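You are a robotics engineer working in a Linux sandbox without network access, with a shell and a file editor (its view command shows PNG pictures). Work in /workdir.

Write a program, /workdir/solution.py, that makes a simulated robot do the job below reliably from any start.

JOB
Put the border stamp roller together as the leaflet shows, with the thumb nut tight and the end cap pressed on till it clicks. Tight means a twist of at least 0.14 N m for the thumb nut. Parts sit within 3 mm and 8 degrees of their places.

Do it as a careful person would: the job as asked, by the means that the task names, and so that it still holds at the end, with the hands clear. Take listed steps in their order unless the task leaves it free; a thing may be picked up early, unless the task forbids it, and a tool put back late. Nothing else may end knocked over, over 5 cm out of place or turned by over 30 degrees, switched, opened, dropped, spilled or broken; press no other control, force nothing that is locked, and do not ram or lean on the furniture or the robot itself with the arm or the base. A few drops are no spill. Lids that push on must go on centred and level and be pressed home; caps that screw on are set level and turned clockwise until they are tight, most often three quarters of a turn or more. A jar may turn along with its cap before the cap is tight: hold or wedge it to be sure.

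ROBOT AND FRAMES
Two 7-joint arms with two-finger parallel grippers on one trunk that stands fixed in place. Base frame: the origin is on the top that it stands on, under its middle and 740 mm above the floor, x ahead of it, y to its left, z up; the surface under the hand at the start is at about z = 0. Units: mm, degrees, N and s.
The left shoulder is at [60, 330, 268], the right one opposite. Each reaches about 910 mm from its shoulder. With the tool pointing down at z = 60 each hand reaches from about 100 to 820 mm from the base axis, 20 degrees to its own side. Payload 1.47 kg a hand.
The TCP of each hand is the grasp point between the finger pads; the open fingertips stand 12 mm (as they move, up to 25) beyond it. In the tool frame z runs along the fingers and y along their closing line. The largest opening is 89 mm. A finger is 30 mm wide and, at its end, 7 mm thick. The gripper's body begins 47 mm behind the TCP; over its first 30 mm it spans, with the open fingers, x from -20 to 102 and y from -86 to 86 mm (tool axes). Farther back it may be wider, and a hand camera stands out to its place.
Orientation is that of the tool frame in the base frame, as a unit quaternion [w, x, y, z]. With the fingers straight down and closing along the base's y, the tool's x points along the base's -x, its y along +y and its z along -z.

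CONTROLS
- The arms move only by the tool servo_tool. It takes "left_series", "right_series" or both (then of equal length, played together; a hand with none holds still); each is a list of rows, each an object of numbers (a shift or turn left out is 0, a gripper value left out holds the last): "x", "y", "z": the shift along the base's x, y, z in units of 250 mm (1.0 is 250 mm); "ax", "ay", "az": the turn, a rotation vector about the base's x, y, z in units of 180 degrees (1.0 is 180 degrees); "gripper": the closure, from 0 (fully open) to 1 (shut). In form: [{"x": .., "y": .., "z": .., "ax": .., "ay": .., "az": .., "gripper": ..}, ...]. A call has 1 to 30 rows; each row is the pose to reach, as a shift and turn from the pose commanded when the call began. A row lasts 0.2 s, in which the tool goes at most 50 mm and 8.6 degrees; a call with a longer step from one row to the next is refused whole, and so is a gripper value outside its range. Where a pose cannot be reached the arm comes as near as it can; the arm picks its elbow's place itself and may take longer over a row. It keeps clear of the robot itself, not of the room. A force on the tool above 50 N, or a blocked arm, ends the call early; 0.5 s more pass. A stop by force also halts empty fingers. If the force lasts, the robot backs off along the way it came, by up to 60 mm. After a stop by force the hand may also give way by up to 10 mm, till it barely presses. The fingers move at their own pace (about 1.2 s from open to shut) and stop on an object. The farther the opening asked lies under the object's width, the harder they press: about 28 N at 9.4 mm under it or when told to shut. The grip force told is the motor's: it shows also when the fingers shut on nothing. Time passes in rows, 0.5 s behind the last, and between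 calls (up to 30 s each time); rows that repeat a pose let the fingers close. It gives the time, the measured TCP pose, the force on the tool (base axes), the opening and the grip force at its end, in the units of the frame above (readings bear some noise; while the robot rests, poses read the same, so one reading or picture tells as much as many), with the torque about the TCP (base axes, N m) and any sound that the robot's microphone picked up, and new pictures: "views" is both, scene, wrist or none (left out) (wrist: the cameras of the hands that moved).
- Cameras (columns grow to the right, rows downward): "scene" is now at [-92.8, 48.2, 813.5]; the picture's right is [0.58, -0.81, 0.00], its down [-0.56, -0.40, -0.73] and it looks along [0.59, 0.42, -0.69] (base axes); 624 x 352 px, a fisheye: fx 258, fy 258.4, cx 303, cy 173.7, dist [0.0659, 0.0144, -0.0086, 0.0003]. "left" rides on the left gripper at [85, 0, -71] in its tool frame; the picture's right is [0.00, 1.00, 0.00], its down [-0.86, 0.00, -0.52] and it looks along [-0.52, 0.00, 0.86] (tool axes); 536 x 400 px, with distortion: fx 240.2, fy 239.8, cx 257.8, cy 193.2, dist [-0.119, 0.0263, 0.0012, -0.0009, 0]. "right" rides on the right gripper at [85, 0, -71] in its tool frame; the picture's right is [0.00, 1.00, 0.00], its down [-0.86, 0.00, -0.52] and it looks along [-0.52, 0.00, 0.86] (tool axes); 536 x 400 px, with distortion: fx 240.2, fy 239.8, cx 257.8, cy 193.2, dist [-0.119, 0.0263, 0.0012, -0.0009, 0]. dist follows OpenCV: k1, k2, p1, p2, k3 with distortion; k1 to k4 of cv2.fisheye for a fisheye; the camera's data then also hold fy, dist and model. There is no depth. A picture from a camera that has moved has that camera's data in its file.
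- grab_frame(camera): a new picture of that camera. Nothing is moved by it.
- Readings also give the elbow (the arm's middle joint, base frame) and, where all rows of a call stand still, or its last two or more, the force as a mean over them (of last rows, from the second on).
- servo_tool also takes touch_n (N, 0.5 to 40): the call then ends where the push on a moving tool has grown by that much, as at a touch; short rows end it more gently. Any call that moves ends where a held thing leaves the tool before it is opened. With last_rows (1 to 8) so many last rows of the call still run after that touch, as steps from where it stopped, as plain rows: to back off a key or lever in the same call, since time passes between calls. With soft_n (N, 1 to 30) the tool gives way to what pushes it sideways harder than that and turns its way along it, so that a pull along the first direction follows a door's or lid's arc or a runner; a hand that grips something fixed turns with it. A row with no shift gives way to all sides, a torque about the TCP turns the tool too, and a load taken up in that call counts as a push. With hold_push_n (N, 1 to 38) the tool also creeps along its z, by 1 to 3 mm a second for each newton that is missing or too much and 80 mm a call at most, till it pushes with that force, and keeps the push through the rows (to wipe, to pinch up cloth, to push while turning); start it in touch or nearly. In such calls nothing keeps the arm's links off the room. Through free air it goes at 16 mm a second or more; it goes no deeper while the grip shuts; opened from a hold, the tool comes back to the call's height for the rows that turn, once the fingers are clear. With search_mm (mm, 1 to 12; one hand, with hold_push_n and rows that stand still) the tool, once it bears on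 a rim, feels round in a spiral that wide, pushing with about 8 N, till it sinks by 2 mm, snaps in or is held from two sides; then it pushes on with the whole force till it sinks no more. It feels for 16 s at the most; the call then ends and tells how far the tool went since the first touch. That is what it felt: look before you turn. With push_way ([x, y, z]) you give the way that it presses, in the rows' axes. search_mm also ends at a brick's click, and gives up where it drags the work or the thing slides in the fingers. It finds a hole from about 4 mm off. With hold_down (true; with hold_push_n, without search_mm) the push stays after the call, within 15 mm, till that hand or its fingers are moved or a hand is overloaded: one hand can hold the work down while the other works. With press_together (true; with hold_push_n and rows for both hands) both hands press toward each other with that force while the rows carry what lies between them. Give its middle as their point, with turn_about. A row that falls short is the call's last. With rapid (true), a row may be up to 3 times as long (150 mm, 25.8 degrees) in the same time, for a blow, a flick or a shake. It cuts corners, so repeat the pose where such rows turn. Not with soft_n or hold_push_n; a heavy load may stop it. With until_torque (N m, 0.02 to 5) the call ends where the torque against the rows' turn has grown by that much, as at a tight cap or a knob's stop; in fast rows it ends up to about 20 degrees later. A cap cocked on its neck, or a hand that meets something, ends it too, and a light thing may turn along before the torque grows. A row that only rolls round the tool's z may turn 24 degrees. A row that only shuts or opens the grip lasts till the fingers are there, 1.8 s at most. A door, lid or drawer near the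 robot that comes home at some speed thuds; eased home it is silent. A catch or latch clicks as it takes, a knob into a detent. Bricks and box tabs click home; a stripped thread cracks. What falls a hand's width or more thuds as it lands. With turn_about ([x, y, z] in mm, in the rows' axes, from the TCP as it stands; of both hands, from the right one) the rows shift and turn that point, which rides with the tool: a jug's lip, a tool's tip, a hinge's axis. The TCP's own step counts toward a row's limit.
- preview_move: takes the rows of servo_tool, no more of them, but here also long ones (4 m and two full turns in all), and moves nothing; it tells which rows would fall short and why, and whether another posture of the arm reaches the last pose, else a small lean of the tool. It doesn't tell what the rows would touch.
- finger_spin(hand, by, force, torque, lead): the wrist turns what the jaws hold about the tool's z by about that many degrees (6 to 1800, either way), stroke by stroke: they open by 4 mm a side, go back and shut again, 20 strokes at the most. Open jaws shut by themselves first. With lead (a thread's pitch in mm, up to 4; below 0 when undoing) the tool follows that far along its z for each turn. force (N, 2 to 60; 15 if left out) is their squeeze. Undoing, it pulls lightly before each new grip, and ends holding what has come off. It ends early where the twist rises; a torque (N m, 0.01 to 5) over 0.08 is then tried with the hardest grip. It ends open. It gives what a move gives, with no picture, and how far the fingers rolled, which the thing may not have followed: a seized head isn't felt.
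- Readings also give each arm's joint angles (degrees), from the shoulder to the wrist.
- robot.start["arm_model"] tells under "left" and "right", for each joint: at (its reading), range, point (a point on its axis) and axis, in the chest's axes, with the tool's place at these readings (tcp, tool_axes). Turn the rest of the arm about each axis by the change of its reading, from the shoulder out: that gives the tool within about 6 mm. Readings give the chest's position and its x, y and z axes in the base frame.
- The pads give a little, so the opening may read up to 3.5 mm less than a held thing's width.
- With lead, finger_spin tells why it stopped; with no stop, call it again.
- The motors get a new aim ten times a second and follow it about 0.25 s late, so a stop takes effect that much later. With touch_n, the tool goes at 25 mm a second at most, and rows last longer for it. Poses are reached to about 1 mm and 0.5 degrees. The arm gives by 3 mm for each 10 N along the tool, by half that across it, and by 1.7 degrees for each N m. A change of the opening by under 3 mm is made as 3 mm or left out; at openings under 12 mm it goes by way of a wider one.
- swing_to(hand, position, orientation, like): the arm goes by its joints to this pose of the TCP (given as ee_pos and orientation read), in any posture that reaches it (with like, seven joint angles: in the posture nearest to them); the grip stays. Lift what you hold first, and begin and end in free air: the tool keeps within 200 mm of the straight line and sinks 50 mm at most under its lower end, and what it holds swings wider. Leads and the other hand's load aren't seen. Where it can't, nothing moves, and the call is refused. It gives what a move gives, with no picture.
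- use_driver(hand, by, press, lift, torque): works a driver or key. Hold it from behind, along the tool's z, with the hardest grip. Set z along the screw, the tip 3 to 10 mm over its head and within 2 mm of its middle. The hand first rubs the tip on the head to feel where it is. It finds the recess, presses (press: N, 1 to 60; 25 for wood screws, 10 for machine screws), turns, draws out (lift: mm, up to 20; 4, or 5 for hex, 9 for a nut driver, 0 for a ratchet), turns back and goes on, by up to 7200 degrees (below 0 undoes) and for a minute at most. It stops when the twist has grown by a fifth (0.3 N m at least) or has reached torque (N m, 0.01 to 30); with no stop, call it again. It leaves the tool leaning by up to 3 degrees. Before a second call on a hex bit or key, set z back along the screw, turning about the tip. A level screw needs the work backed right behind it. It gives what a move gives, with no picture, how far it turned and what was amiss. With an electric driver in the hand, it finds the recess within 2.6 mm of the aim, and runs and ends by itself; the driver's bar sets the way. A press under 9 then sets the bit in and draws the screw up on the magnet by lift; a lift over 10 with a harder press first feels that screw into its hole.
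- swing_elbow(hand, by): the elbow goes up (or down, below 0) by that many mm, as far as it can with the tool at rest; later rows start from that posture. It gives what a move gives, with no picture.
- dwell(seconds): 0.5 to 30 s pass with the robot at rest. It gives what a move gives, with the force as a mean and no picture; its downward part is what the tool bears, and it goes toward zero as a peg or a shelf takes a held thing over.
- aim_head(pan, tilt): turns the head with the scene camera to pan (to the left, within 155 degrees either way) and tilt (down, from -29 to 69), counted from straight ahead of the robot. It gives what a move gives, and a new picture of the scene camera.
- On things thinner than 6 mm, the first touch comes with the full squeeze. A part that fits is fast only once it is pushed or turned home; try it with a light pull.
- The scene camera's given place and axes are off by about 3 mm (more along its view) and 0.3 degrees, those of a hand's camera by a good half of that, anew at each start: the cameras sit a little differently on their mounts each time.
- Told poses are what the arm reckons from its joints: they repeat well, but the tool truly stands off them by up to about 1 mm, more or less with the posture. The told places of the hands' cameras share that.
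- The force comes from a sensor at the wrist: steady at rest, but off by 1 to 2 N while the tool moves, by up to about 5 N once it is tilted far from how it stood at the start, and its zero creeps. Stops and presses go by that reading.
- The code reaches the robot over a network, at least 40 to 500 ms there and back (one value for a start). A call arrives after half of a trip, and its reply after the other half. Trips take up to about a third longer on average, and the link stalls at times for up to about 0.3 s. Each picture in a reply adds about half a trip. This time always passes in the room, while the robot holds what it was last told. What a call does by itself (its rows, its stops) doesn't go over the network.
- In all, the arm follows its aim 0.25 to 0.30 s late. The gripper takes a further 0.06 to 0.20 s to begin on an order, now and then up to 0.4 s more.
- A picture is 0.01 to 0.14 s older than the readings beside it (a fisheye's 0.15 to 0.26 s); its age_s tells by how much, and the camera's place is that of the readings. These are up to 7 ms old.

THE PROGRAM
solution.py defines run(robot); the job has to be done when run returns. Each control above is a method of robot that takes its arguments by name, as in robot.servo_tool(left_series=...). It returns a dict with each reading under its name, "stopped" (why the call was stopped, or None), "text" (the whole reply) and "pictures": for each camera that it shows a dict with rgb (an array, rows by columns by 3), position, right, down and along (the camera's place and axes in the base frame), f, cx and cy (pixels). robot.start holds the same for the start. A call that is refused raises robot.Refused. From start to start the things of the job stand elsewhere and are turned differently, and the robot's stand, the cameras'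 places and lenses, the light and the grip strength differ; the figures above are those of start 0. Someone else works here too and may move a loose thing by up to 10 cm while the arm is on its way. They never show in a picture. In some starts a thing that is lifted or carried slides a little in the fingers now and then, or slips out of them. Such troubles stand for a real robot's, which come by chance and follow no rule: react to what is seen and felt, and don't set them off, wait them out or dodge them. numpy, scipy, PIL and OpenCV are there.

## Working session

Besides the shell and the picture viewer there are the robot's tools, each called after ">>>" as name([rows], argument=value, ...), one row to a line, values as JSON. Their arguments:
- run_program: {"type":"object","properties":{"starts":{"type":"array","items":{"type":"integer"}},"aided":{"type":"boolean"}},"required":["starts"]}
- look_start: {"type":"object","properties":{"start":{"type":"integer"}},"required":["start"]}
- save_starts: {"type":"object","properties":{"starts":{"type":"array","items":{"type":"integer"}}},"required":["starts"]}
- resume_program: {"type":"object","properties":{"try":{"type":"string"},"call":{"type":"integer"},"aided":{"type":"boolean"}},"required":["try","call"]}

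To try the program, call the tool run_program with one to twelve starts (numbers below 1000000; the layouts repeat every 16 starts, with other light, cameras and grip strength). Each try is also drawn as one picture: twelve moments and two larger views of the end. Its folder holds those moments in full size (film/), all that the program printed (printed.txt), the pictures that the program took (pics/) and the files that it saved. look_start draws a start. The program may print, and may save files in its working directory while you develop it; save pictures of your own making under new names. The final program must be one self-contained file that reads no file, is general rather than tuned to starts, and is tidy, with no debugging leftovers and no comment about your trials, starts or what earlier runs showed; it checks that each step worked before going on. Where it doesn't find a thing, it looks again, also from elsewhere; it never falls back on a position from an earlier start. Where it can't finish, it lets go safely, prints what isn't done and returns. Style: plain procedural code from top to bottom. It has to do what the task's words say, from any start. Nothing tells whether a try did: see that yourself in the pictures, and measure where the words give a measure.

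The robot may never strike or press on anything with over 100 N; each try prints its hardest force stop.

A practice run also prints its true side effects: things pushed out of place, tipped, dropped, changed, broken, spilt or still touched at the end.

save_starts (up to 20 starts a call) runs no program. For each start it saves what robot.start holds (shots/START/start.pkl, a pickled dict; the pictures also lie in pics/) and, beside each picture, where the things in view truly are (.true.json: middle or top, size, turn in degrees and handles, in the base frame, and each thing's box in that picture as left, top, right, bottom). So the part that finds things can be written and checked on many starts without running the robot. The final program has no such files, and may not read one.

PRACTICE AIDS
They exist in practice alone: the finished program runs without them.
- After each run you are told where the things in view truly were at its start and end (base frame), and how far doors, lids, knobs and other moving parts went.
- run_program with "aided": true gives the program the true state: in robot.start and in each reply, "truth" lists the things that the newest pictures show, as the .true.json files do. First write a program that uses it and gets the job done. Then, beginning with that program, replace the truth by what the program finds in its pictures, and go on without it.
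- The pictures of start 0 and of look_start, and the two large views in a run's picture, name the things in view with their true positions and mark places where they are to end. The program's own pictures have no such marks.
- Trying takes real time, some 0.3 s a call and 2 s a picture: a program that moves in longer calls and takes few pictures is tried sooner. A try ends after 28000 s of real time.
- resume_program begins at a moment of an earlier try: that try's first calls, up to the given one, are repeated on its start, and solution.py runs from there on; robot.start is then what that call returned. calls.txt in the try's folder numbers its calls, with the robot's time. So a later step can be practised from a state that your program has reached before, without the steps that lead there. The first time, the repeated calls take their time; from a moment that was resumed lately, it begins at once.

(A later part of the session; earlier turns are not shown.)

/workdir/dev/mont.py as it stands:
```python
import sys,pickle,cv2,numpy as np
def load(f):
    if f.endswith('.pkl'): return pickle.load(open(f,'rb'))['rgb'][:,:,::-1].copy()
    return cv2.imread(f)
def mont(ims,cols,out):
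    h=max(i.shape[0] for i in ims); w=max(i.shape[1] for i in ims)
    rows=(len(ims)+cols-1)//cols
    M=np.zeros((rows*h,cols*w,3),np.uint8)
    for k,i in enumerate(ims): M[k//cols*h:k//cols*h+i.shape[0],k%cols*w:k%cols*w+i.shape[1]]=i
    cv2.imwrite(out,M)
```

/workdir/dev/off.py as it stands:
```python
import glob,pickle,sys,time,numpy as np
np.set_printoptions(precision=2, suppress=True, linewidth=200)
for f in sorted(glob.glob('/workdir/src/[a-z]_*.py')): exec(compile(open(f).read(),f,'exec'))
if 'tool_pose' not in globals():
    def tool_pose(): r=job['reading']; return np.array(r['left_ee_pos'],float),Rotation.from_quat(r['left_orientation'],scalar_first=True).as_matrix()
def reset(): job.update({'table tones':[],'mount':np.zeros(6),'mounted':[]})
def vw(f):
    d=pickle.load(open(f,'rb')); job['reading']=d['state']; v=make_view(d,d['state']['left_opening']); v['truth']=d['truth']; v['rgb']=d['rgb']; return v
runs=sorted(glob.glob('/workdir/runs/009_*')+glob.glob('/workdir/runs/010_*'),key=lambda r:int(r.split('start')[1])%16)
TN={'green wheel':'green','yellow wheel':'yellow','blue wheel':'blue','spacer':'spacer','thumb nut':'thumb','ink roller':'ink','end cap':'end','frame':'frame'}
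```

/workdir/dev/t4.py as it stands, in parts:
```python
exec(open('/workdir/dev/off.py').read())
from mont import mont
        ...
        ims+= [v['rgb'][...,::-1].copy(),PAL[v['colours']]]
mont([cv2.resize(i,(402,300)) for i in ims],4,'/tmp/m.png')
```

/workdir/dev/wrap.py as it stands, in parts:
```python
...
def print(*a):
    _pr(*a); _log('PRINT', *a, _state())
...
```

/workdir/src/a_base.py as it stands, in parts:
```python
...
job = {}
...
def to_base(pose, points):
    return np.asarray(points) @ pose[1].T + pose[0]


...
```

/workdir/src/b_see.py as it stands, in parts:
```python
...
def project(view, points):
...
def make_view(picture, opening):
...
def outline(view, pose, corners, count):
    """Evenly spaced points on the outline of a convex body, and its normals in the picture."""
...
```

```bash
cd /workdir; cut -c1-260 runs/013_start3/log.txt; echo; cut -c1-260 runs/013_start6/log.txt | grep -v "=== MOUNT"
```

```text
  21.3 #14 survey ()  -> None   
  26.2 #18 fit_part ((V7 V8) green wheel [424.8 228.2 15.4])  -> (([423.5 228.6 7.0] R<x0.0 t0@0>) 0.98)  T[423, 227, 7] y-131 t0 
  37.9 #25 mount [ 0.99 -0.24  1.69  0.07  0.05  0.14]
  39.8 #27 fit_frame (V12 ([177.2 182.5 0.0] R<x52.0 t0@0>))  -> (([179.6 182.3 0.0] R<x55.0 t0@0>) 0.81)  T[231, 255, 40] y-125 t0ax[180.0 182.1] 
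  46.5 #30 touch-glide [237.1 264.4 40.3] False  ([236.8 264.6 40.6] 55.11 -23.80) F[-0.7 -0.5 -0.3] Tz0.01 w45.1 J[4, -22, -2, 174, 28, 44, -145]
  48.0 #31 close_on (frame 22.00 ([179.6 182.3 0.0] R<x55.0 t0@0>) arr)  -> None ([236.8 264.6 40.6] 54.98 -23.84) F[-0.5 -0.8 -0.3] Tz-0.02 w22.1 J[4, -22, -2, 174, 28, 44, -145]  
  48.0 #31   free_spot (arr -24)  -> ([340.0 280.0 40.7] 69.98)   
  52.6 #34   touch-glide [340.0 280.0 40.2] False  ([340.4 280.8 40.7] 69.97 -24.42) F[-0.5 0.0 -1.6] Tz0.03 w22.1 J[3, -4, -6, 158, 35, 41, -142]
  55.5 #36 put_down (-24)  -> None ([340.2 280.5 100.9] 69.97 -23.60) F[-1.0 -0.4 -0.6] Tz0.03 w35.5 J[1, -16, -5, 157, 26, 52, -132]  
  59.5 #40 fit_frame (V13 ([304.1 184.9 0.0] R<x68.0 t0@0>))  -> (([305.9 186.0 0.0] R<x69.8 t0@0>) 0.90)  T[337, 270, 40] y-110 t0ax[306.6 186.4] 
  60.8 #42 fit_frame (V14 ([305.9 186.0 0.0] R<x69.8 t0@0>))  -> (([306.2 186.4 0.0] R<x69.8 t0@0>) 0.90)  T[337, 270, 40] y-110 t0ax[306.6 186.4] 
  65.1 #46 fit_part ((V15 V16) green wheel [422.8 226.3 14.3])  -> (([423.2 227.7 7.0] R<x0.0 t0@0>) 0.98)  T[423, 227, 7] y-131 t0 
  65.1 #46 plan_grip (green wheel ([423.2 227.7 7.0] R<x0.0 t0@0>) V15)  -> {cost=0.01 position=[423.2 227.7 24.3] heading=79.61 lean=0 put_lean=0.00 room=12 plain=True}   
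  68.8 #50 fit_part ((V17 V18) spacer [249.5 -154.7 4.2])  -> (([249.3 -154.8 5.0] R<x0.0 t0@0>) 0.96)  T[256, 109, 15] y175 t0 T[249, -155, 5] y-143 t0 
  68.8 #50 plan_grip (spacer ([249.3 -154.8 5.0] R<x0.0 t0@0>) V17)  -> {cost=0.00 position=[249.3 -154.8 27.0] heading=29.55 lean=0 put_lean=0.00 room=12 plain=True}   
  74.0 #54 fit_part ((V19 V20) yellow wheel [437.5 393.7 13.2])  -> (([437.0 394.7 7.0] R<x0.0 t0@0>) 0.83)  T[437, 394, 7] y-167 t0 
  74.0 #54 plan_grip (yellow wheel ([437.0 394.7 7.0] R<x0.0 t0@0>) V19)  -> {cost=0.00 position=[437.0 394.7 24.3] heading=-240.67 lean=0 put_lean=0.00 room=12 plain=True}   
  77.4 #57 ! swing_elbow [] [27, -39, 38, 163, 29, 53, 59]
  80.7 #59 fit_part ((V21 V22) spacer [253.0 107.1 10.1])  -> (([256.2 108.7 15.0] R<x0.0 t0@0>) 0.65)  T[256, 109, 15] y175 t0 T[249, -155, 5] y-143 t0 
  80.7 #59 plan_grip (spacer ([256.2 108.7 15.0] R<x0.0 t0@0>) V21)  -> {cost=36.11 position=[264.0 107.3 37.0] heading=169.58 lean=0 put_lean=0.00 room=12 plain=False}   
  89.3 #66 touch-glide [264.0 107.3 37.0] False  ([263.4 107.4 37.1] -190.44 -0.01) F[-0.2 0.1 0.2] Tz0.00 w33.6 J[16, -8, 34, 163, 12, 24, 29]
  90.8 #67 close_on (spacer 22.00 ([256.2 108.7 15.0] R<x0.0 t0@0>) arr)  -> None ([263.5 107.2 37.2] -190.44 -0.12) F[-0.4 -0.5 0.3] Tz0.00 w20.3 J[16, -8, 34, 163, 12, 24, 29]  
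  90.8 #67   free_spot (arr 0.00)  -> ([370.0 145.0 27.2] -175.44)   
  95.2 #70   touch-glide [370.0 145.0 26.7] False under 0.0 ([369.8 144.5 27.2] -175.53 -0.01) F[-0.1 0.3 0.0] Tz0.00 w20.3 J[5, 5, 25, 151, -6, 24, 40]
  97.9 #72 put_down (0.00)  -> None ([369.8 145.0 87.0] -175.53 0.02) F[0.1 0.2 0.1] Tz0.00 w35.5 J[5, -7, 26, 150, 6, 36, 30]  
 103.9 #78 fit_part ((V24 V25) spacer [361.9 144.1 8.4])  -> (([361.6 143.9 5.0] R<x0.0 t0@0>) 0.88)  T[362, 144, 5] y-153 t0 T[249, -155, 5] y-143 t0 
 103.9 #78 plan_grip (spacer ([361.6 143.9 5.0] R<x0.0 t0@0>) V24)  -> {cost=0.00 position=[361.6 143.9 27.0] heading=-145.45 lean=0 put_lean=0.00 room=12 plain=True}   
 117.0 #90 survey ()  -> None   
 121.5 #94 fit_part ((V32 V33) blue wheel [463.1 -59.8 12.5])  -> (([462.2 -60.3 7.0] R<x0.0 t0@0>) 0.99)  T[462, -61, 7] y-166 t0 
 121.5 #94 plan_grip (blue wheel ([462.2 -60.3 7.0] R<x0.0 t0@0>) V32)  -> {cost=0.00 position=[462.2 -60.3 24.3] heading=-164.26 lean=0 put_lean=0.00 room=12 plain=True}   
 124.8 #98 fit_part ((V34 V35) thumb nut [329.2 33.1 21.2])  -> (([329.5 31.3 18.5] R<x0.0 t0@0>) 0.79)  T[329, 31, 19] y26 t0 
 124.8 #98 plan_grip (thumb nut ([329.5 31.3 18.5] R<x0.0 t0@0>) V34)  -> {cost=1.61 position=[329.5 31.3 39.8] heading=105.84 lean=0 put_lean=0.00 room=12 plain=True}   
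 127.8 #102 fit_part ((V36 V37) ink roller [488.3 26.3 40.0])  -> (([489.1 27.0 31.0] R<x0.0 t0@0>) 0.99)  T[489, 26, 31] y46 t0 
 127.8 #102 plan_grip (ink roller ([489.1 27.0 31.0] R<x0.0 t0@0>) V36)  -> {cost=0.00 position=[489.1 27.0 57.8] heading=-164.26 lean=0 put_lean=0.00 room=12 plain=True}   
 131.1 #106 fit_part ((V38 V39) end cap [332.1 76.4 16.8])  -> (([332.1 76.5 19.0] R<x0.0 t0@0>) 0.93)  T[332, 76, 19] y108 t0 
 131.1 #106 plan_grip (end cap ([332.1 76.5 19.0] R<x0.0 t0@0>) V38)  -> {cost=7.53 position=[332.1 76.5 37.0] heading=-114.24 lean=0 put_lean=0.00 room=12 plain=True}   
 133.2 #107 PRINT Not done: fitting the green wheel, fitting the spacer, fitting the yellow wheel, fitting the spacer, fitting the blue wheel, fitting the thumb nut, fitting the ink roller, fitting the end cap, tightening the thumb nut, pressing the end cap on

  17.3 #13 survey ()  -> None   
  22.8 #17 fit_part ((V7 V8) yellow wheel [443.6 65.9 10.8])  -> (([443.6 66.1 7.0] R<x0.0 t0@0>) 0.94)  T[444, 66, 7] y-83 t0 
  34.8 #24 mount [-0.21  0.85 -3.24 -0.05  0.05 -0.14]
  37.2 #26 fit_frame (V12 ([115.9 -40.9 0.0] R<x-8.0 t0@0>))  -> (([118.0 -43.7 0.0] R<x-4.2 t0@0>) 0.89)  T[207, -51, 40] y176 t0ax[118.2 -44.8] 
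  43.6 #29 touch-glide [214.7 -50.8 41.0] False  ([214.6 -50.6 41.0] -4.13 0.12) F[0.3 -0.3 0.1] Tz0.00 w45.2 J[20, 14, 46, 141, -20, 31, -102]
  45.1 #30 close_on (frame 22.00 ([118.0 -43.7 0.0] R<x-4.2 t0@0>) arr)  -> None ([214.7 -50.3 41.1] -4.13 0.22) F[0.3 0.6 1.8] Tz-0.01 w22.1 J[20, 14, 46, 141, -20, 31, -102]  
  45.1 #30   free_spot (arr 0)  -> ([280.0 -50.0 41.2] 10.87)   
  49.6 #33   touch-glide [280.0 -50.0 40.7] False  ([279.8 -49.9 41.0] 10.67 -0.25) F[0.1 0.0 -2.1] Tz0.00 w22.1 J[19, 18, 40, 135, -20, 33, -95]
  52.3 #35 put_down (0)  -> None ([279.2 -49.7 100.6] 11.25 0.02) F[0.2 -0.2 -0.3] Tz0.02 w35.6 J[14, 8, 46, 133, -8, 42, -103]  
  56.0 #39 fit_frame (V13 ([183.0 -66.2 0.0] R<x8.0 t0@0>))  -> (([185.0 -67.8 0.0] R<x10.9 t0@0>) 0.90)  T[273, -52, 40] y-169 t0ax[185.6 -69.0] 
  57.6 #41 fit_frame (V14 ([185.0 -67.8 0.0] R<x10.9 t0@0>))  -> (([163.6 -57.3 0.0] R<x2.9 t0@0>) 0.25)  T[215, -49, 40] y-168 t0ax[127.9 -67.5] 
  59.0 #43 fit_frame (V15 ([124.1 -62.6 0.0] R<x8.0 t0@0>))  -> (([126.3 -67.0 0.0] R<x11.9 t0@0>) 0.84)  T[215, -49, 40] y-168 t0ax[127.9 -67.5] 
  65.5 #46 fit_frame (V16 ([126.3 -67.0 0.0] R<x11.9 t0@0>))  -> (([128.6 -66.7 0.0] R<x11.6 t0@0>) 0.78)  T[215, -49, 40] y-168 t0ax[127.9 -67.5] 
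  69.8 #50 fit_part ((V17 V18) green wheel [225.7 153.6 13.2])  -> (([224.7 152.9 7.0] R<x0.0 t0@0>) 0.99)  T[225, 152, 7] y-43 t0 
  69.8 #50 plan_grip (green wheel ([224.7 152.9 7.0] R<x0.0 t0@0>) V17)  -> {cost=0.01 position=[224.7 152.9 24.3] heading=-148.20 lean=0 put_lean=0.00 room=12 plain=True}   
  72.9 #54 fit_part ((V19 V20) spacer [408.9 141.5 9.4])  -> (([408.5 141.2 5.0] R<x0.0 t0@0>) 0.88)  T[409, 140, 5] y-4 t0 T[236, -177, 5] y-152 t0 
  72.9 #54 plan_grip (spacer ([408.5 141.2 5.0] R<x0.0 t0@0>) V19)  -> {cost=0.00 position=[408.5 141.2 27.0] heading=-138.06 lean=0 put_lean=0.00 room=12 plain=True}   
  76.2 #58 fit_part ((V21 V22) yellow wheel [444.8 67.2 14.4])  -> (([443.7 66.5 7.0] R<x0.0 t0@0>) 0.90)  T[444, 66, 7] y-83 t0 
  76.2 #58 plan_grip (yellow wheel ([443.7 66.5 7.0] R<x0.0 t0@0>) V21)  -> {cost=0.00 position=[443.7 66.5 24.3] heading=-148.31 lean=0 put_lean=0.00 room=12 plain=True}   
  81.2 #62 fit_part ((V23 V24) spacer [236.2 -176.6 6.4])  -> (([236.1 -176.5 5.0] R<x0.0 t0@0>) 0.92)  T[409, 140, 5] y-4 t0 T[236, -177, 5] y-152 t0 
  81.2 #62 plan_grip (spacer ([236.1 -176.5 5.0] R<x0.0 t0@0>) V23)  -> {cost=0.00 position=[236.1 -176.5 27.0] heading=-208.38 lean=0 put_lean=0.00 room=12 plain=True}   
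  85.8 #66 fit_part ((V25 V26) blue wheel [331.5 94.7 12.8])  -> (([330.4 95.0 7.0] R<x0.0 t0@0>) 1.00)  T[331, 94, 7] y105 t0 
  85.8 #66 plan_grip (blue wheel ([330.4 95.0 7.0] R<x0.0 t0@0>) V25)  -> {cost=0.60 position=[330.4 95.0 24.3] heading=-158.38 lean=0 put_lean=0.00 room=12 plain=True}   
  90.0 #70 fit_part ((V27 V28) thumb nut [412.9 -91.3 6.0])  -> (([414.1 -93.4 11.8] R<x4.7 t84@94>) 0.65)  T[414, -96, 14] y5 t90 
  90.0 #70 plan_grip (thumb nut ([414.1 -93.4 11.8] R<x4.7 t84@94>) V27)  -> {cost=70.25 position=[414.1 -93.4 36.8] heading=94.27 lean=0 put_lean=0.00 room=12 plain=False}   
  99.5 #76 touch-glide [414.1 -93.4 36.8] False  ([414.3 -93.0 36.6] -265.70 -0.33) F[0.6 -0.2 0.0] Tz0.00 w39.5 J[14, 39, 41, 108, -34, 46, -13]
 101.1 #77 close_on (thumb nut 28.00 ([414.1 -93.4 11.8] R<x4.7 t84@94>) arr)  -> None ([414.2 -93.3 36.8] -265.70 -0.33) F[0.7 -0.1 0.2] Tz0.00 w27.3 J[14, 39, 41, 108, -34, 46, -13]  
 101.1 #77   free_spot (arr 0.00)  -> ([415.0 -50.0 39.8] -265.70)   
 102.3 #79   ! servo_tool ['stopped in row 1 (left hand): the held thing left the tool; the commanded pose is now the measured one'] [10, 34, 45, 107, -31, 52, -16]
 103.2 #79 put_down (0.00) RAISED RuntimeError('the thumb nut slipped out of the fingers') ([414.7 -87.7 82.5] -265.87 0.25) F[0.4 -0.2 0.0] Tz0.00 w15.6 J[10, 34, 45, 107, -31, 52, -16]
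 103.2 #79 PRINT Setback: the thumb nut slipped out of the fingers. ([414.7 -87.7 82.5] -265.87 0.25) F[0.4 -0.2 0.0] Tz0.00 w15.6 J[10, 34, 45, 107, -31, 52, -16]
 107.5 #83 recover ()  -> None   
 112.8 #87 PRINT Setback: the thumb nut is not plain to see where it was expected. ([107.7 157.0 122.2] -5.39 -0.10) F[0.5 -0.4 0.2] Tz0.01 w88.4 J[47, -71, 34, 177, 33, 73, -137]
 116.5 #90 recover ()  -> None   
 119.1 #93 ! swing_elbow ['left hand out of reach, approached as far as the arm can: row 1'] [-19, -9, 93, 135, 12, 45, -111]
 121.5 #95 PRINT Setback: the thumb nut is not plain to see where it was expected. ([117.3 -149.3 121.4] 4.13 0.35) F[0.5 -0.3 0.1] Tz0.02 w88.4 J[-37, -22, 116, 122, 26, 51, -111]
 122.6 #97   ! swing_elbow ['left hand out of reach, approached as far as the arm can: row 1'] [-73, -11, 155, 123, 7, 47, -98]
 125.7 #99 recover ()  -> None   
 125.7 #100 ! swing_elbow ['left hand out of reach, approached as far as the arm can: row 1'] [-71, 0, 151, 115, 0, 65, -126]
 129.2 #103 ! swing_elbow ['left hand out of reach, approached as far as the arm can: row 1'] [-82, -5, 124, 133, 5, 45, -128]
 131.5 #105 fit_part ((V37 V38) ink roller [319.3 19.6 35.7])  -> (([316.8 19.1 31.0] R<x0.0 t0@0>) 1.00)  T[318, 18, 31] y82 t0 
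 131.5 #105 plan_grip (ink roller ([316.8 19.1 31.0] R<x0.0 t0@0>) V37)  -> {cost=0.79 position=[316.8 19.1 57.8] heading=53.89 lean=0 put_lean=0.00 room=12 plain=True}   
 131.5 #106 ! swing_elbow ['left hand out of reach, approached as far as the arm can: row 1'] [-82, 6, 134, 140, -6, 43, -111]
 135.1 #109 ! swing_elbow ['left hand out of reach, approached as far as the arm can: row 1'] [-95, -37, 161, 84, 13, 61, -142]
 137.5 #111 fit_part ((V39 V40) end cap [200.6 -225.5 7.5])  -> (([200.5 -225.5 9.0] R<x0.0 t0@0>) 1.00)  T[201, -226, 9] y-38 t0 
 137.5 #111 plan_grip (end cap ([200.5 -225.5 9.0] R<x0.0 t0@0>) V39)  -> {cost=0.28 position=[200.5 -225.5 27.0] heading=-16.35 lean=0 put_lean=0.00 room=12 plain=True}   
 139.5 #112 PRINT Not done: fitting the green wheel, fitting the spacer, fitting the yellow wheel, fitting the spacer, fitting the blue wheel, fitting the thumb nut, fitting the ink roller, fitting the end cap, tightening the thumb nut, pressing the end cap on
```

```bash
cd /workdir && for s in 1 15; do cut -c1-230 runs/013_start$s/log.txt | grep -v "=== MOUNT" | grep -v "plain=True" ; echo; done
```

```text
  19.2 #13 survey ()  -> None   
  25.1 #17 fit_part ((V7 V8) green wheel [392.4 149.1 12.4])  -> (([391.5 149.6 7.0] R<x0.0 t0@0>) 0.99)  T[391, 151, 7] y-151 t0 
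  37.9 #24 mount [-0.85  1.44 -0.29 -0.06  0.12  0.12]
  39.8 #26 fit_frame (V12 ([294.8 24.9 0.0] R<x112.0 t0@0>))  -> (([297.0 26.2 0.0] R<x115.5 t0@0>) 0.79)  T[259, 107, 40] y-64 t0ax[298.0 27.0] 
  43.1 #28 fit_frame (V13 ([297.0 26.2 0.0] R<x115.5 t0@0>))  -> (([296.6 26.3 0.0] R<x115.7 t0@0>) 0.86)  T[259, 107, 40] y-64 t0ax[298.0 27.0] 
  46.8 #32 fit_part ((V14 V15) green wheel [391.2 149.9 13.0])  -> (([390.4 150.7 7.0] R<x0.0 t0@0>) 0.99)  T[391, 151, 7] y-151 t0 
  51.1 #36 PRINT Setback: the spacer is not plain to see where it was expected. ([365.7 -160.2 122.3] -254.47 0.02) F[0.0 0.2 0.1] Tz0.00 w88.7 J[21, 35, 46, 98, -29, 59, 2]
  54.0 #39 recover ()  -> None   
  58.3 #43 fit_part ((V19 V20) spacer [482.3 -181.5 17.5])  -> (([483.1 -182.3 16.9] R<x-71.6 t134@56>) 0.53)  T[484, -181, 15] y54 t0 T[362, -160, 15] y19 t0 
  58.3 #43 plan_grip (spacer ([483.1 -182.3 16.9] R<x-71.6 t134@56>) V19)  -> {cost=54.03 position=[478.2 -189.7 45.0] heading=56.13 lean=-12 put_lean=-57.63 room=12 plain=False}   
  65.5 #48 touch-glide [478.2 -189.7 45.0] False  ([478.8 -189.5 44.9] 56.12 -11.96) F[0.2 0.1 0.0] Tz0.00 w34.0 J[17, 61, 48, 75, -35, 57, -59]
  67.1 #49 close_on (spacer 22.00 ([483.1 -182.3 16.9] R<x-71.6 t134@56>) arr)  -> None ([478.9 -189.5 45.0] 56.12 -11.96) F[0.2 0.1 0.1] Tz0.00 w22.1 J[17, 61, 48, 75, -35, 57, -59]  
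  67.1 #49   free_spot (arr -57.63)  -> ([430.0 -20.0 30.6] 71.12)   
  72.7 #52   touch-glide [430.0 -20.0 30.1] True under 8.3 ([430.9 -19.8 38.9] 71.02 -57.69) F[0.4 0.7 0.5] Tz-0.04 w22.1 J[-44, 76, 67, 127, -22, 25, -84]
  75.7 #54 put_down (-57.63)  -> None ([430.7 -19.7 98.0] 71.23 -57.18) F[0.5 0.4 -0.1] Tz-0.04 w36.0 J[-47, 71, 74, 129, -20, 29, -79]  
  80.9 #59 ! swing_elbow ['left hand out of reach, approached as far as the arm can: row 1'] [-1, 17, 40, 118, -14, 49, -72]
  84.0 #61 fit_part ((V22 V23) spacer [423.0 -37.8 8.5])  -> (([423.2 -37.5 5.0] R<x0.0 t0@0>) 0.87)  T[423, -37, 5] y70 t0 T[362, -160, 15] y19 t0 
  87.5 #65 fit_part ((V24 V25) yellow wheel [346.6 -46.9 14.2])  -> (([347.2 -45.8 7.0] R<x0.0 t0@0>) 0.97)  T[348, -45, 7] y4 t0 
  91.4 #69 PRINT Setback: the spacer is not plain to see where it was expected. ([390.8 67.3 121.9] 71.20 0.23) F[0.0 0.3 -0.4] Tz-0.01 w88.7 J[-3, 0, 41, 136, 0, 44, -70]
  94.3 #72 recover ()  -> None   
  99.4 #76 fit_part ((V29 V30) spacer [363.4 -162.9 22.8])  -> (([361.4 -160.4 15.0] R<x0.0 t0@0>) 0.70)  T[423, -37, 5] y70 t0 T[362, -160, 15] y19 t0 
 104.1 #80 fit_part ((V31 V32) blue wheel [471.1 121.4 13.3])  -> (([470.1 122.1 7.0] R<x0.0 t0@0>) 0.99)  T[471, 123, 7] y-99 t0 
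 108.6 #84 fit_part ((V33 V34) thumb nut [394.4 69.3 9.9])  -> (([394.0 69.0 8.5] R<x0.0 t0@0>) 0.91)  T[395, 70, 9] y153 t0 
 111.7 #87 ! swing_elbow ['left hand out of reach, approached as far as the arm can: row 1'] [11, -8, 59, 141, 10, 44, -7]
 114.5 #89 fit_part ((V35 V36) ink roller [229.1 -112.6 40.3])  -> (([228.9 -113.2 31.0] R<x0.0 t0@0>) 0.99)  T[230, -113, 31] y74 t0 
 114.5 #90 ! swing_elbow ['left hand out of reach, approached as far as the arm can: row 1'] [26, 11, 45, 126, -11, 46, 8]
 121.0 #94 fit_part ((V37 V38) end cap [149.8 4.8 8.5])  -> (([150.0 4.7 9.0] R<x0.0 t0@0>) 0.99)  T[151, 5, 9] y114 t0 
 124.0 #95 PRINT Not done: fitting the green wheel, fitting the spacer, fitting the yellow wheel, fitting the spacer, fitting the blue wheel, fitting the thumb nut, fitting the ink roller, fitting the end cap, tightening the thumb

  21.0 #13 survey ()  -> None   
  25.1 #17 fit_part ((V7 V8) green wheel [439.2 338.9 14.5])  -> (([437.9 338.7 7.0] R<x0.0 t0@0>) 0.99)  T[438, 339, 7] y140 t0 
  38.2 #24 mount [-0.12 -0.29  0.91 -0.29  0.09 -0.18]
  41.0 #26 fit_frame (V12 ([317.0 125.6 0.0] R<x-168.0 t0@0>))  -> (([315.3 129.7 0.0] R<x-163.1 t0@0>) 0.81)  T[231, 104, 40] y17 t0ax[316.1 130.0] 
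  46.2 #28 fit_frame (V13 ([315.3 129.7 0.0] R<x-163.1 t0@0>))  -> (([315.0 129.3 0.0] R<x-163.5 t0@0>) 0.82)  T[231, 104, 40] y17 t0ax[316.1 130.0] 
  51.3 #32 fit_part ((V14 V15) green wheel [437.7 339.6 14.2])  -> (([437.0 338.4 7.0] R<x0.0 t0@0>) 0.99)  T[438, 339, 7] y140 t0 
  56.1 #35 ! swing_elbow ['left hand out of reach, approached as far as the arm can: row 1'] [-61, -14, 144, 122, 11, 48, 133]
  60.3 #37 fit_part ((V16 V17) spacer [119.5 -78.2 11.0])  -> (([117.8 -78.8 4.4] R<x0.4 t15@16>) 0.85)  T[120, -79, 5] y-72 t0 T[411, -76, 15] y32 t0 
  60.3 #37 plan_grip (spacer ([117.8 -78.8 4.4] R<x0.4 t15@16>) V16)  -> {cost=27.49 position=[122.7 -77.4 29.5] heading=-163.62 lean=12 put_lean=-2.90 room=12 plain=False}   
  60.3 #38 ! swing_elbow ['left hand out of reach, approached as far as the arm can: row 1'] [-61, -5, 138, 131, 5, 45, 131]
  71.8 #45 touch-glide [122.7 -77.4 29.5] False  ([122.0 -77.3 29.6] -163.60 11.47) F[-0.2 0.3 0.4] Tz0.01 w34.0 J[-71, -14, 150, 140, 36, 32, 65]
  73.2 #46 close_on (spacer 22.00 ([117.8 -78.8 4.4] R<x0.4 t15@16>) arr)  -> None ([122.0 -77.3 29.7] -163.60 11.59) F[-0.2 0.2 0.7] Tz0.00 w22.0 J[-71, -14, 150, 140, 36, 32, 65]  
  73.2 #46   free_spot (arr -2.90)  -> ([160.0 -110.0 30.7] -163.60)   
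  78.2 #49   touch-glide [160.0 -110.0 30.2] False under 1.0 ([159.2 -109.7 31.6] -163.68 -3.00) F[-0.4 2.3 4.5] Tz-0.02 w22.0 J[-65, -21, 144, 132, 17, 32, 83]
  81.7 #51 put_down (-2.90)  -> None ([158.6 -109.8 90.0] -163.31 -2.46) F[0.0 0.1 0.3] Tz-0.01 w36.0 J[-59, -12, 137, 131, 9, 41, 89]  
  86.5 #56 ! swing_elbow ['left hand out of reach, approached as far as the arm can: row 1'] [-60, -13, 142, 122, 11, 48, 82]
  89.4 #58 fit_part ((V19 V20) spacer [160.2 -109.1 9.0])  -> (([158.7 -108.5 4.3] R<x3.3 t18@-19>) 0.83)  T[161, -110, 5] y-72 t0 T[411, -76, 15] y32 t0 
  89.4 #58 plan_grip (spacer ([158.7 -108.5 4.3] R<x3.3 t18@-19>) V19)  -> {cost=28.12 position=[167.4 -111.4 29.5] heading=161.37 lean=12 put_lean=-6.07 room=12 plain=False}   
  89.4 #59 ! swing_elbow ['left hand out of reach, approached as far as the arm can: row 1'] [-60, -7, 137, 130, 7, 46, 78]
  93.8 #62 ! swing_elbow ['left hand out of reach, approached as far as the arm can: row 1'] [-85, 10, 118, 141, -13, 44, 89]
  97.4 #64 fit_part ((V21 V22) yellow wheel [444.1 167.8 14.5])  -> (([443.3 166.7 7.0] R<x0.0 t0@0>) 0.89)  T[444, 167, 7] y-93 t0 
  97.4 #65 ! swing_elbow ['left hand out of reach, approached as far as the arm can: row 1'] [-83, 6, 106, 138, -7, 44, 75]
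 102.2 #68 ! swing_elbow ['left hand out of reach, approached as far as the arm can: row 1'] [-86, -21, 140, 114, 17, 52, 71]
 106.0 #70 fit_part ((V23 V24) spacer [412.2 -75.1 21.6])  -> (([410.9 -75.9 17.1] R<x2.8 t12@-174>) 0.73)  T[161, -110, 5] y-72 t0 T[411, -76, 15] y32 t0 
 106.0 #70 plan_grip (spacer ([410.9 -75.9 17.1] R<x2.8 t12@-174>) V23)  -> {cost=27.03 position=[405.7 -76.4 39.5] heading=-174.05 lean=-12 put_lean=-0.30 room=12 plain=False}   
 106.0 #71 ! swing_elbow ['left hand out of reach, approached as far as the arm can: row 1'] [-106, -21, 153, 111, 12, 51, 67]
 118.7 #79 touch-glide [405.7 -76.4 39.5] False  ([405.7 -76.5 40.2] -173.73 -12.09) F[-0.1 0.1 0.2] Tz-0.01 w34.4 J[-100, -28, 151, 120, 5, 29, 58]
 120.1 #80 close_on (spacer 22.00 ([410.9 -75.9 17.1] R<x2.8 t12@-174>) arr)  -> None ([405.6 -76.3 40.0] -174.30 -12.09) F[0.2 0.3 0.4] Tz-0.01 w20.4 J[-100, -28, 152, 120, 5, 29, 57]  
 120.1 #80   free_spot (arr -0.30)  -> ([385.0 85.0 28.6] -159.30)   
 125.6 #83   touch-glide [385.0 85.0 28.1] True under 3.7 ([385.6 84.6 32.2] -159.49 -0.11) F[0.2 0.3 0.3] Tz0.00 w20.4 J[-106, -13, 145, 142, 15, 28, 46]
 128.7 #85 put_down (-0.30)  -> None ([385.6 85.4 92.8] -159.50 -0.75) F[-0.1 0.1 0.3] Tz-0.01 w35.6 J[-100, -1, 138, 141, 0, 38, 57]  
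 132.8 #90 ! swing_elbow ['left hand out of reach, approached as far as the arm can: row 1'] [-99, 8, 146, 143, -6, 44, 82]
 135.8 #92 fit_part ((V26 V27) spacer [385.5 85.1 10.5])  -> (([385.0 84.9 5.0] R<x0.0 t0@0>) 0.85)  T[161, -110, 5] y-72 t0 T[386, 85, 5] y43 t0 
 135.8 #93 ! swing_elbow ['left hand out of reach, approached as far as the arm can: row 1'] [-101, 4, 138, 139, -4, 44, 71]
 139.5 #96 ! swing_elbow ['left hand out of reach, approached as far as the arm can: row 1'] [-141, 43, 167, 170, -11, 52, 87]
 142.6 #98 fit_part ((V28 V29) blue wheel [310.3 282.1 14.1])  -> (([309.4 281.1 7.0] R<x0.0 t0@0>) 0.98)  T[310, 281, 7] y166 t0 
 142.6 #99 ! swing_elbow ['left hand out of reach, approached as far as the arm can: row 1'] [-159, 37, 169, 167, -9, 50, 68]
 147.5 #102 ! swing_elbow ['left hand out of reach, approached as far as the arm can: row 1'] [-111, -29, 164, 96, 9, 56, 51]
 150.5 #104 fit_part ((V30 V31) thumb nut [459.7 -152.1 10.7])  -> (([459.5 -152.2 8.5] R<x0.0 t0@0>) 0.89)  T[460, -153, 9] y137 t0 
 150.5 #105 ! swing_elbow ['left hand out of reach, approached as far as the arm can: row 1'] [-119, -37, 166, 83, 10, 61, 45]
 154.7 #108 ! swing_elbow ['left hand out of reach, approached as far as the arm can: row 1'] [-75, -7, 146, 128, 5, 46, 49]
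 157.6 #111 ! swing_elbow ['left hand out of reach, approached as far as the arm can: row 1'] [-84, -16, 148, 118, 12, 49, 38]
 160.4 #114 ! swing_elbow ['left hand out of reach, approached as far as the arm can: row 1'] [-76, -10, 147, 125, 8, 47, 47]
 163.3 #116 fit_part ((V34 V35) ink roller [276.7 -140.9 14.5])  -> (([276.2 -140.5 13.3] R<x5.9 t90@-84>) 0.99)  T[277, -141, 14] y-174 t90 
 163.3 #116 plan_grip (ink roller ([276.2 -140.5 13.3] R<x5.9 t90@-84>) V34)  -> {cost=32.06 position=[275.9 -137.7 31.0] heading=95.95 lean=32 put_lean=-58.11 room=12 plain=False}   
 163.3 #117 ! swing_elbow ['left hand out of reach, approached as far as the arm can: row 1'] [-85, -19, 148, 114, 13, 50, 37]
 177.4 #125 touch-glide [275.9 -137.7 31.0] False  ([275.5 -136.9 31.8] -263.98 32.23) F[0.0 0.5 0.6] Tz0.00 w40.0 J[-90, -53, 148, 78, 14, 86, -26]
 179.3 #126 close_on (ink roller 28.00 ([276.2 -140.5 13.3] R<x5.9 t90@-84>) arr)  -> None ([275.5 -136.8 31.8] -264.08 32.13) F[0.0 0.7 0.6] Tz0.01 w27.2 J[-90, -53, 148, 78, 14, 86, -26]  
 179.3 #126   free_spot (arr -58.11)  -> ([175.0 -125.0 27.3] 50.92)   
 186.6 #129   touch-glide [175.0 -125.0 26.8] True under 4.7 ([174.7 -125.5 31.9] 51.31 -58.05) F[-0.3 -0.7 0.1] Tz-0.04 w27.2 J[-92, -28, 148, 136, 100, 67, -154]
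 189.6 #131 put_down (-58.11)  -> None ([174.8 -124.6 92.0] 50.75 -58.00) F[-0.1 -0.6 -0.5] Tz-0.04 w42.4 J[-88, -17, 142, 138, 92, 63, -145]  
 194.8 #136 ! swing_elbow ['left hand out of reach, approached as far as the arm can: row 1'] [-69, -2, 140, 134, 2, 45, -49]
 198.5 #138 fit_part ((V37 V38) ink roller [163.6 -136.0 36.2])  -> (([162.7 -137.9 31.0] R<x0.0 t0@0>) 1.00)  T[163, -139, 31] y-173 t0 
 198.5 #139 ! swing_elbow ['left hand out of reach, approached as far as the arm can: row 1'] [-66, -13, 142, 123, 10, 48, -49]
 203.6 #142 ! swing_elbow ['left hand out of reach, approached as far as the arm can: row 1'] [-90, 7, 118, 139, -9, 44, -35]
 206.5 #144 fit_part ((V39 V40) end cap [447.4 78.1 7.8])  -> (([447.2 78.2 9.0] R<x0.0 t0@0>) 1.00)  T[448, 78, 9] y168 t0 
 209.1 #145 PRINT Not done: fitting the green wheel, fitting the spacer, fitting the yellow wheel, fitting the spacer, fitting the blue wheel, fitting the thumb nut, fitting the ink roller, fitting the end cap, tightening the thum
```

```bash
cd /workdir/dev && cat >> off.py <<'E'
PAL=np.array([(120,170,120),(0,200,0),(0,230,230),(60,140,200),(90,110,160),(0,0,220),(110,20,20),(255,120,0),(240,220,160),(140,140,0),(255,255,255),(20,20,20),(255,0,255),(90,90,90)],np.uint8)
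from mont import mont
def V(run,n):
    f=glob.glob('/workdir/runs/%s/v%03d.pkl'%(run,n))[0]
    d=pickle.load(open(f,'rb')); d['rgb']=cv2.imdecode(d['png'],1); job['reading']=d['state']; job.update(d['job'])
    v=make_view(d,d['state']['left_opening']); v['truth']=d['truth']; v['rgb']=d['rgb']; v['bgr']=d['rgb'][...,::-1].copy(); v['state']=d['state']; return v
def crop(v,p,r=60,s=3,img=None,shapes=(),pose=None):
    u=project(v,np.array(p,float)); img=v['bgr'] if img is None else img
    M=np.array([[s,0,(r-u[0])*s],[0,s,(r-u[1])*s]]); o=cv2.warpAffine(img,M,(2*r*s,2*r*s),flags=cv2.INTER_CUBIC if img is v['bgr'] else cv2.INTER_NEAREST)
    for sh in shapes:
        pts,_=outline(v,pose,sh[0],sh[3])
        for q in (project(v,to_base(pose,pts))-u+r)*s: cv2.circle(o,tuple(int(round(c)) for c in q),1,(0,0,255),-1)
    return o
def T(v,name): return [t for t in v['truth'] if TN[name] in t['name']]
E
cat > show.py <<'E'
exec(open('/workdir/dev/off.py').read())
ims=[]
lab='-l' in sys.argv
for a in sys.argv[1:]:
    if a=='-l': continue
    r,ns=a.split(':'); r='%03d_start%s'%(int(r.split('_')[0]),r.split('_')[1])
    for n in ns.split(','):
        v=V(r,int(n)); im=v['bgr'].copy(); cv2.putText(im,a.split(':')[0]+' V'+n,(5,385),0,0.6,(0,0,255),2); ims.append(im)
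        if lab: ims.append(PAL[v['colours']])
c=4 if len(ims)>6 or lab and len(ims)>2 else min(3,len(ims))
mont([cv2.resize(i,(402,300),interpolation=cv2.INTER_AREA) if c==4 else i for i in ims],c,'/tmp/m.png')
E
python3 show.py -l 13_6:27,28,30 13_3:21,22,23
```

```text
(no output)
```

View /tmp/m.png

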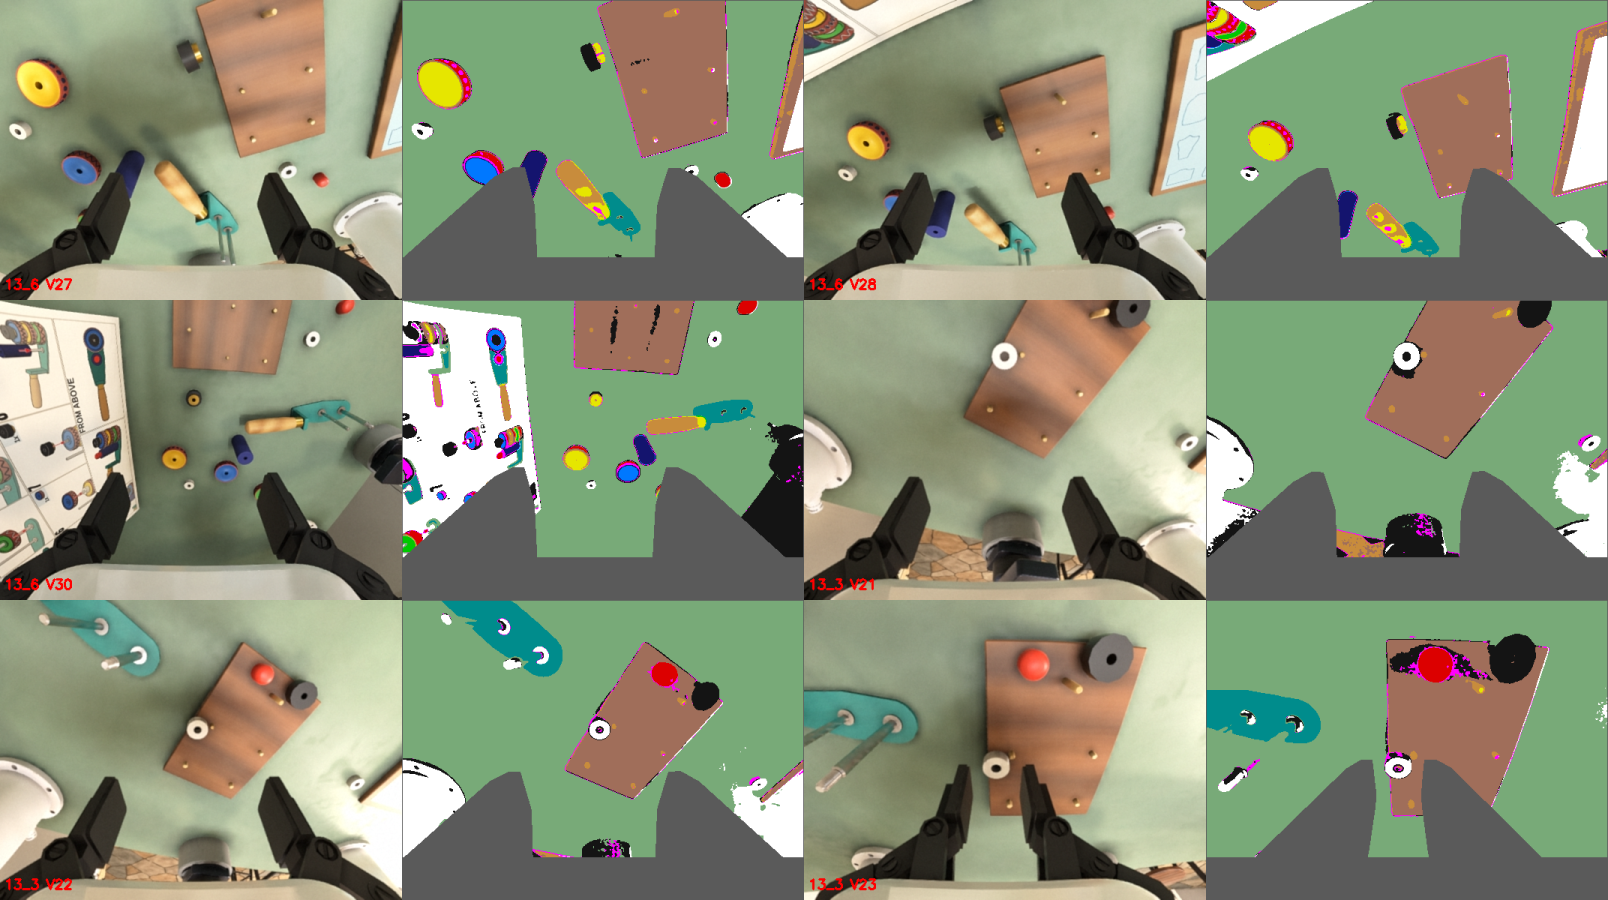

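```bash
cd /workdir && python3 - <<'E'
import pickle,glob
d=pickle.load(open(glob.glob('shots/*/start.pkl')[0],'rb'))
m=d['arm_model']['left']
print(m if not isinstance(m,dict) else {k:v for k,v in m.items()})
d=pickle.load(open('runs/013_start6/v030.pkl','rb'))
print([t for t in d['truth'] if 'nut' in t['name'] or 'peg' in t['name']])
E
```

```text
{'at': [-65.02, -22.69, 45.01, 121.61, 16.47, 75.42, 153.5], 'range': [[-175.0, 175.0], [-116.0, 118.0], [-175.0, 175.0], [-3.0, 181.0], [-175.0, 175.0], [-95.0, 178.0], [-175.0, 175.0]], 'point': [[60.0, 330.0, 0.0], [60.0, 330.0, 0.0], [12.3, 227.5, 270.4], [60.4, 242.9, 284.7], [383.4, 379.8, 270.6], [383.4, 379.8, 270.6], [451.5, 413.7, 173.6]], 'axis': [[0.0, 0.0, -1.0], [-0.9064, 0.4223, 0.0], [0.1629, 0.3497, -0.9226], [-0.3654, 0.89, 0.2728], [-0.8659, -0.4325, 0.2513], [-0.4472, 0.8944, -0.0018], [-0.0012, 0.0014, 1.0]], 'slides': [False, False, False, False, False, False, False], 'tcp': [451.7, 413.5, 23.8], 'tool_axes': [[-1.0, -0.0012, -0.0012], [-0.0012, 1.0, -0.0014], [0.0012, -0.0014, -1.0]]}
[{'name': 'thumb nut', 'centre': [414.0, -63.0, 9.0], 'size': [28.0, 28.0, 17.0], 'yaw': 38.0, 'tilt': 180, 'foot_top_z': [0.0, 17.0]}, {'name': 'peg board', 'centre': [368.0, -169.0, 18.0], 'size': [110.0, 170.0, 35.0], 'yaw': -89.0, 'tilt': 0, 'foot_top_z': [0.0, 35.0]}]
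```

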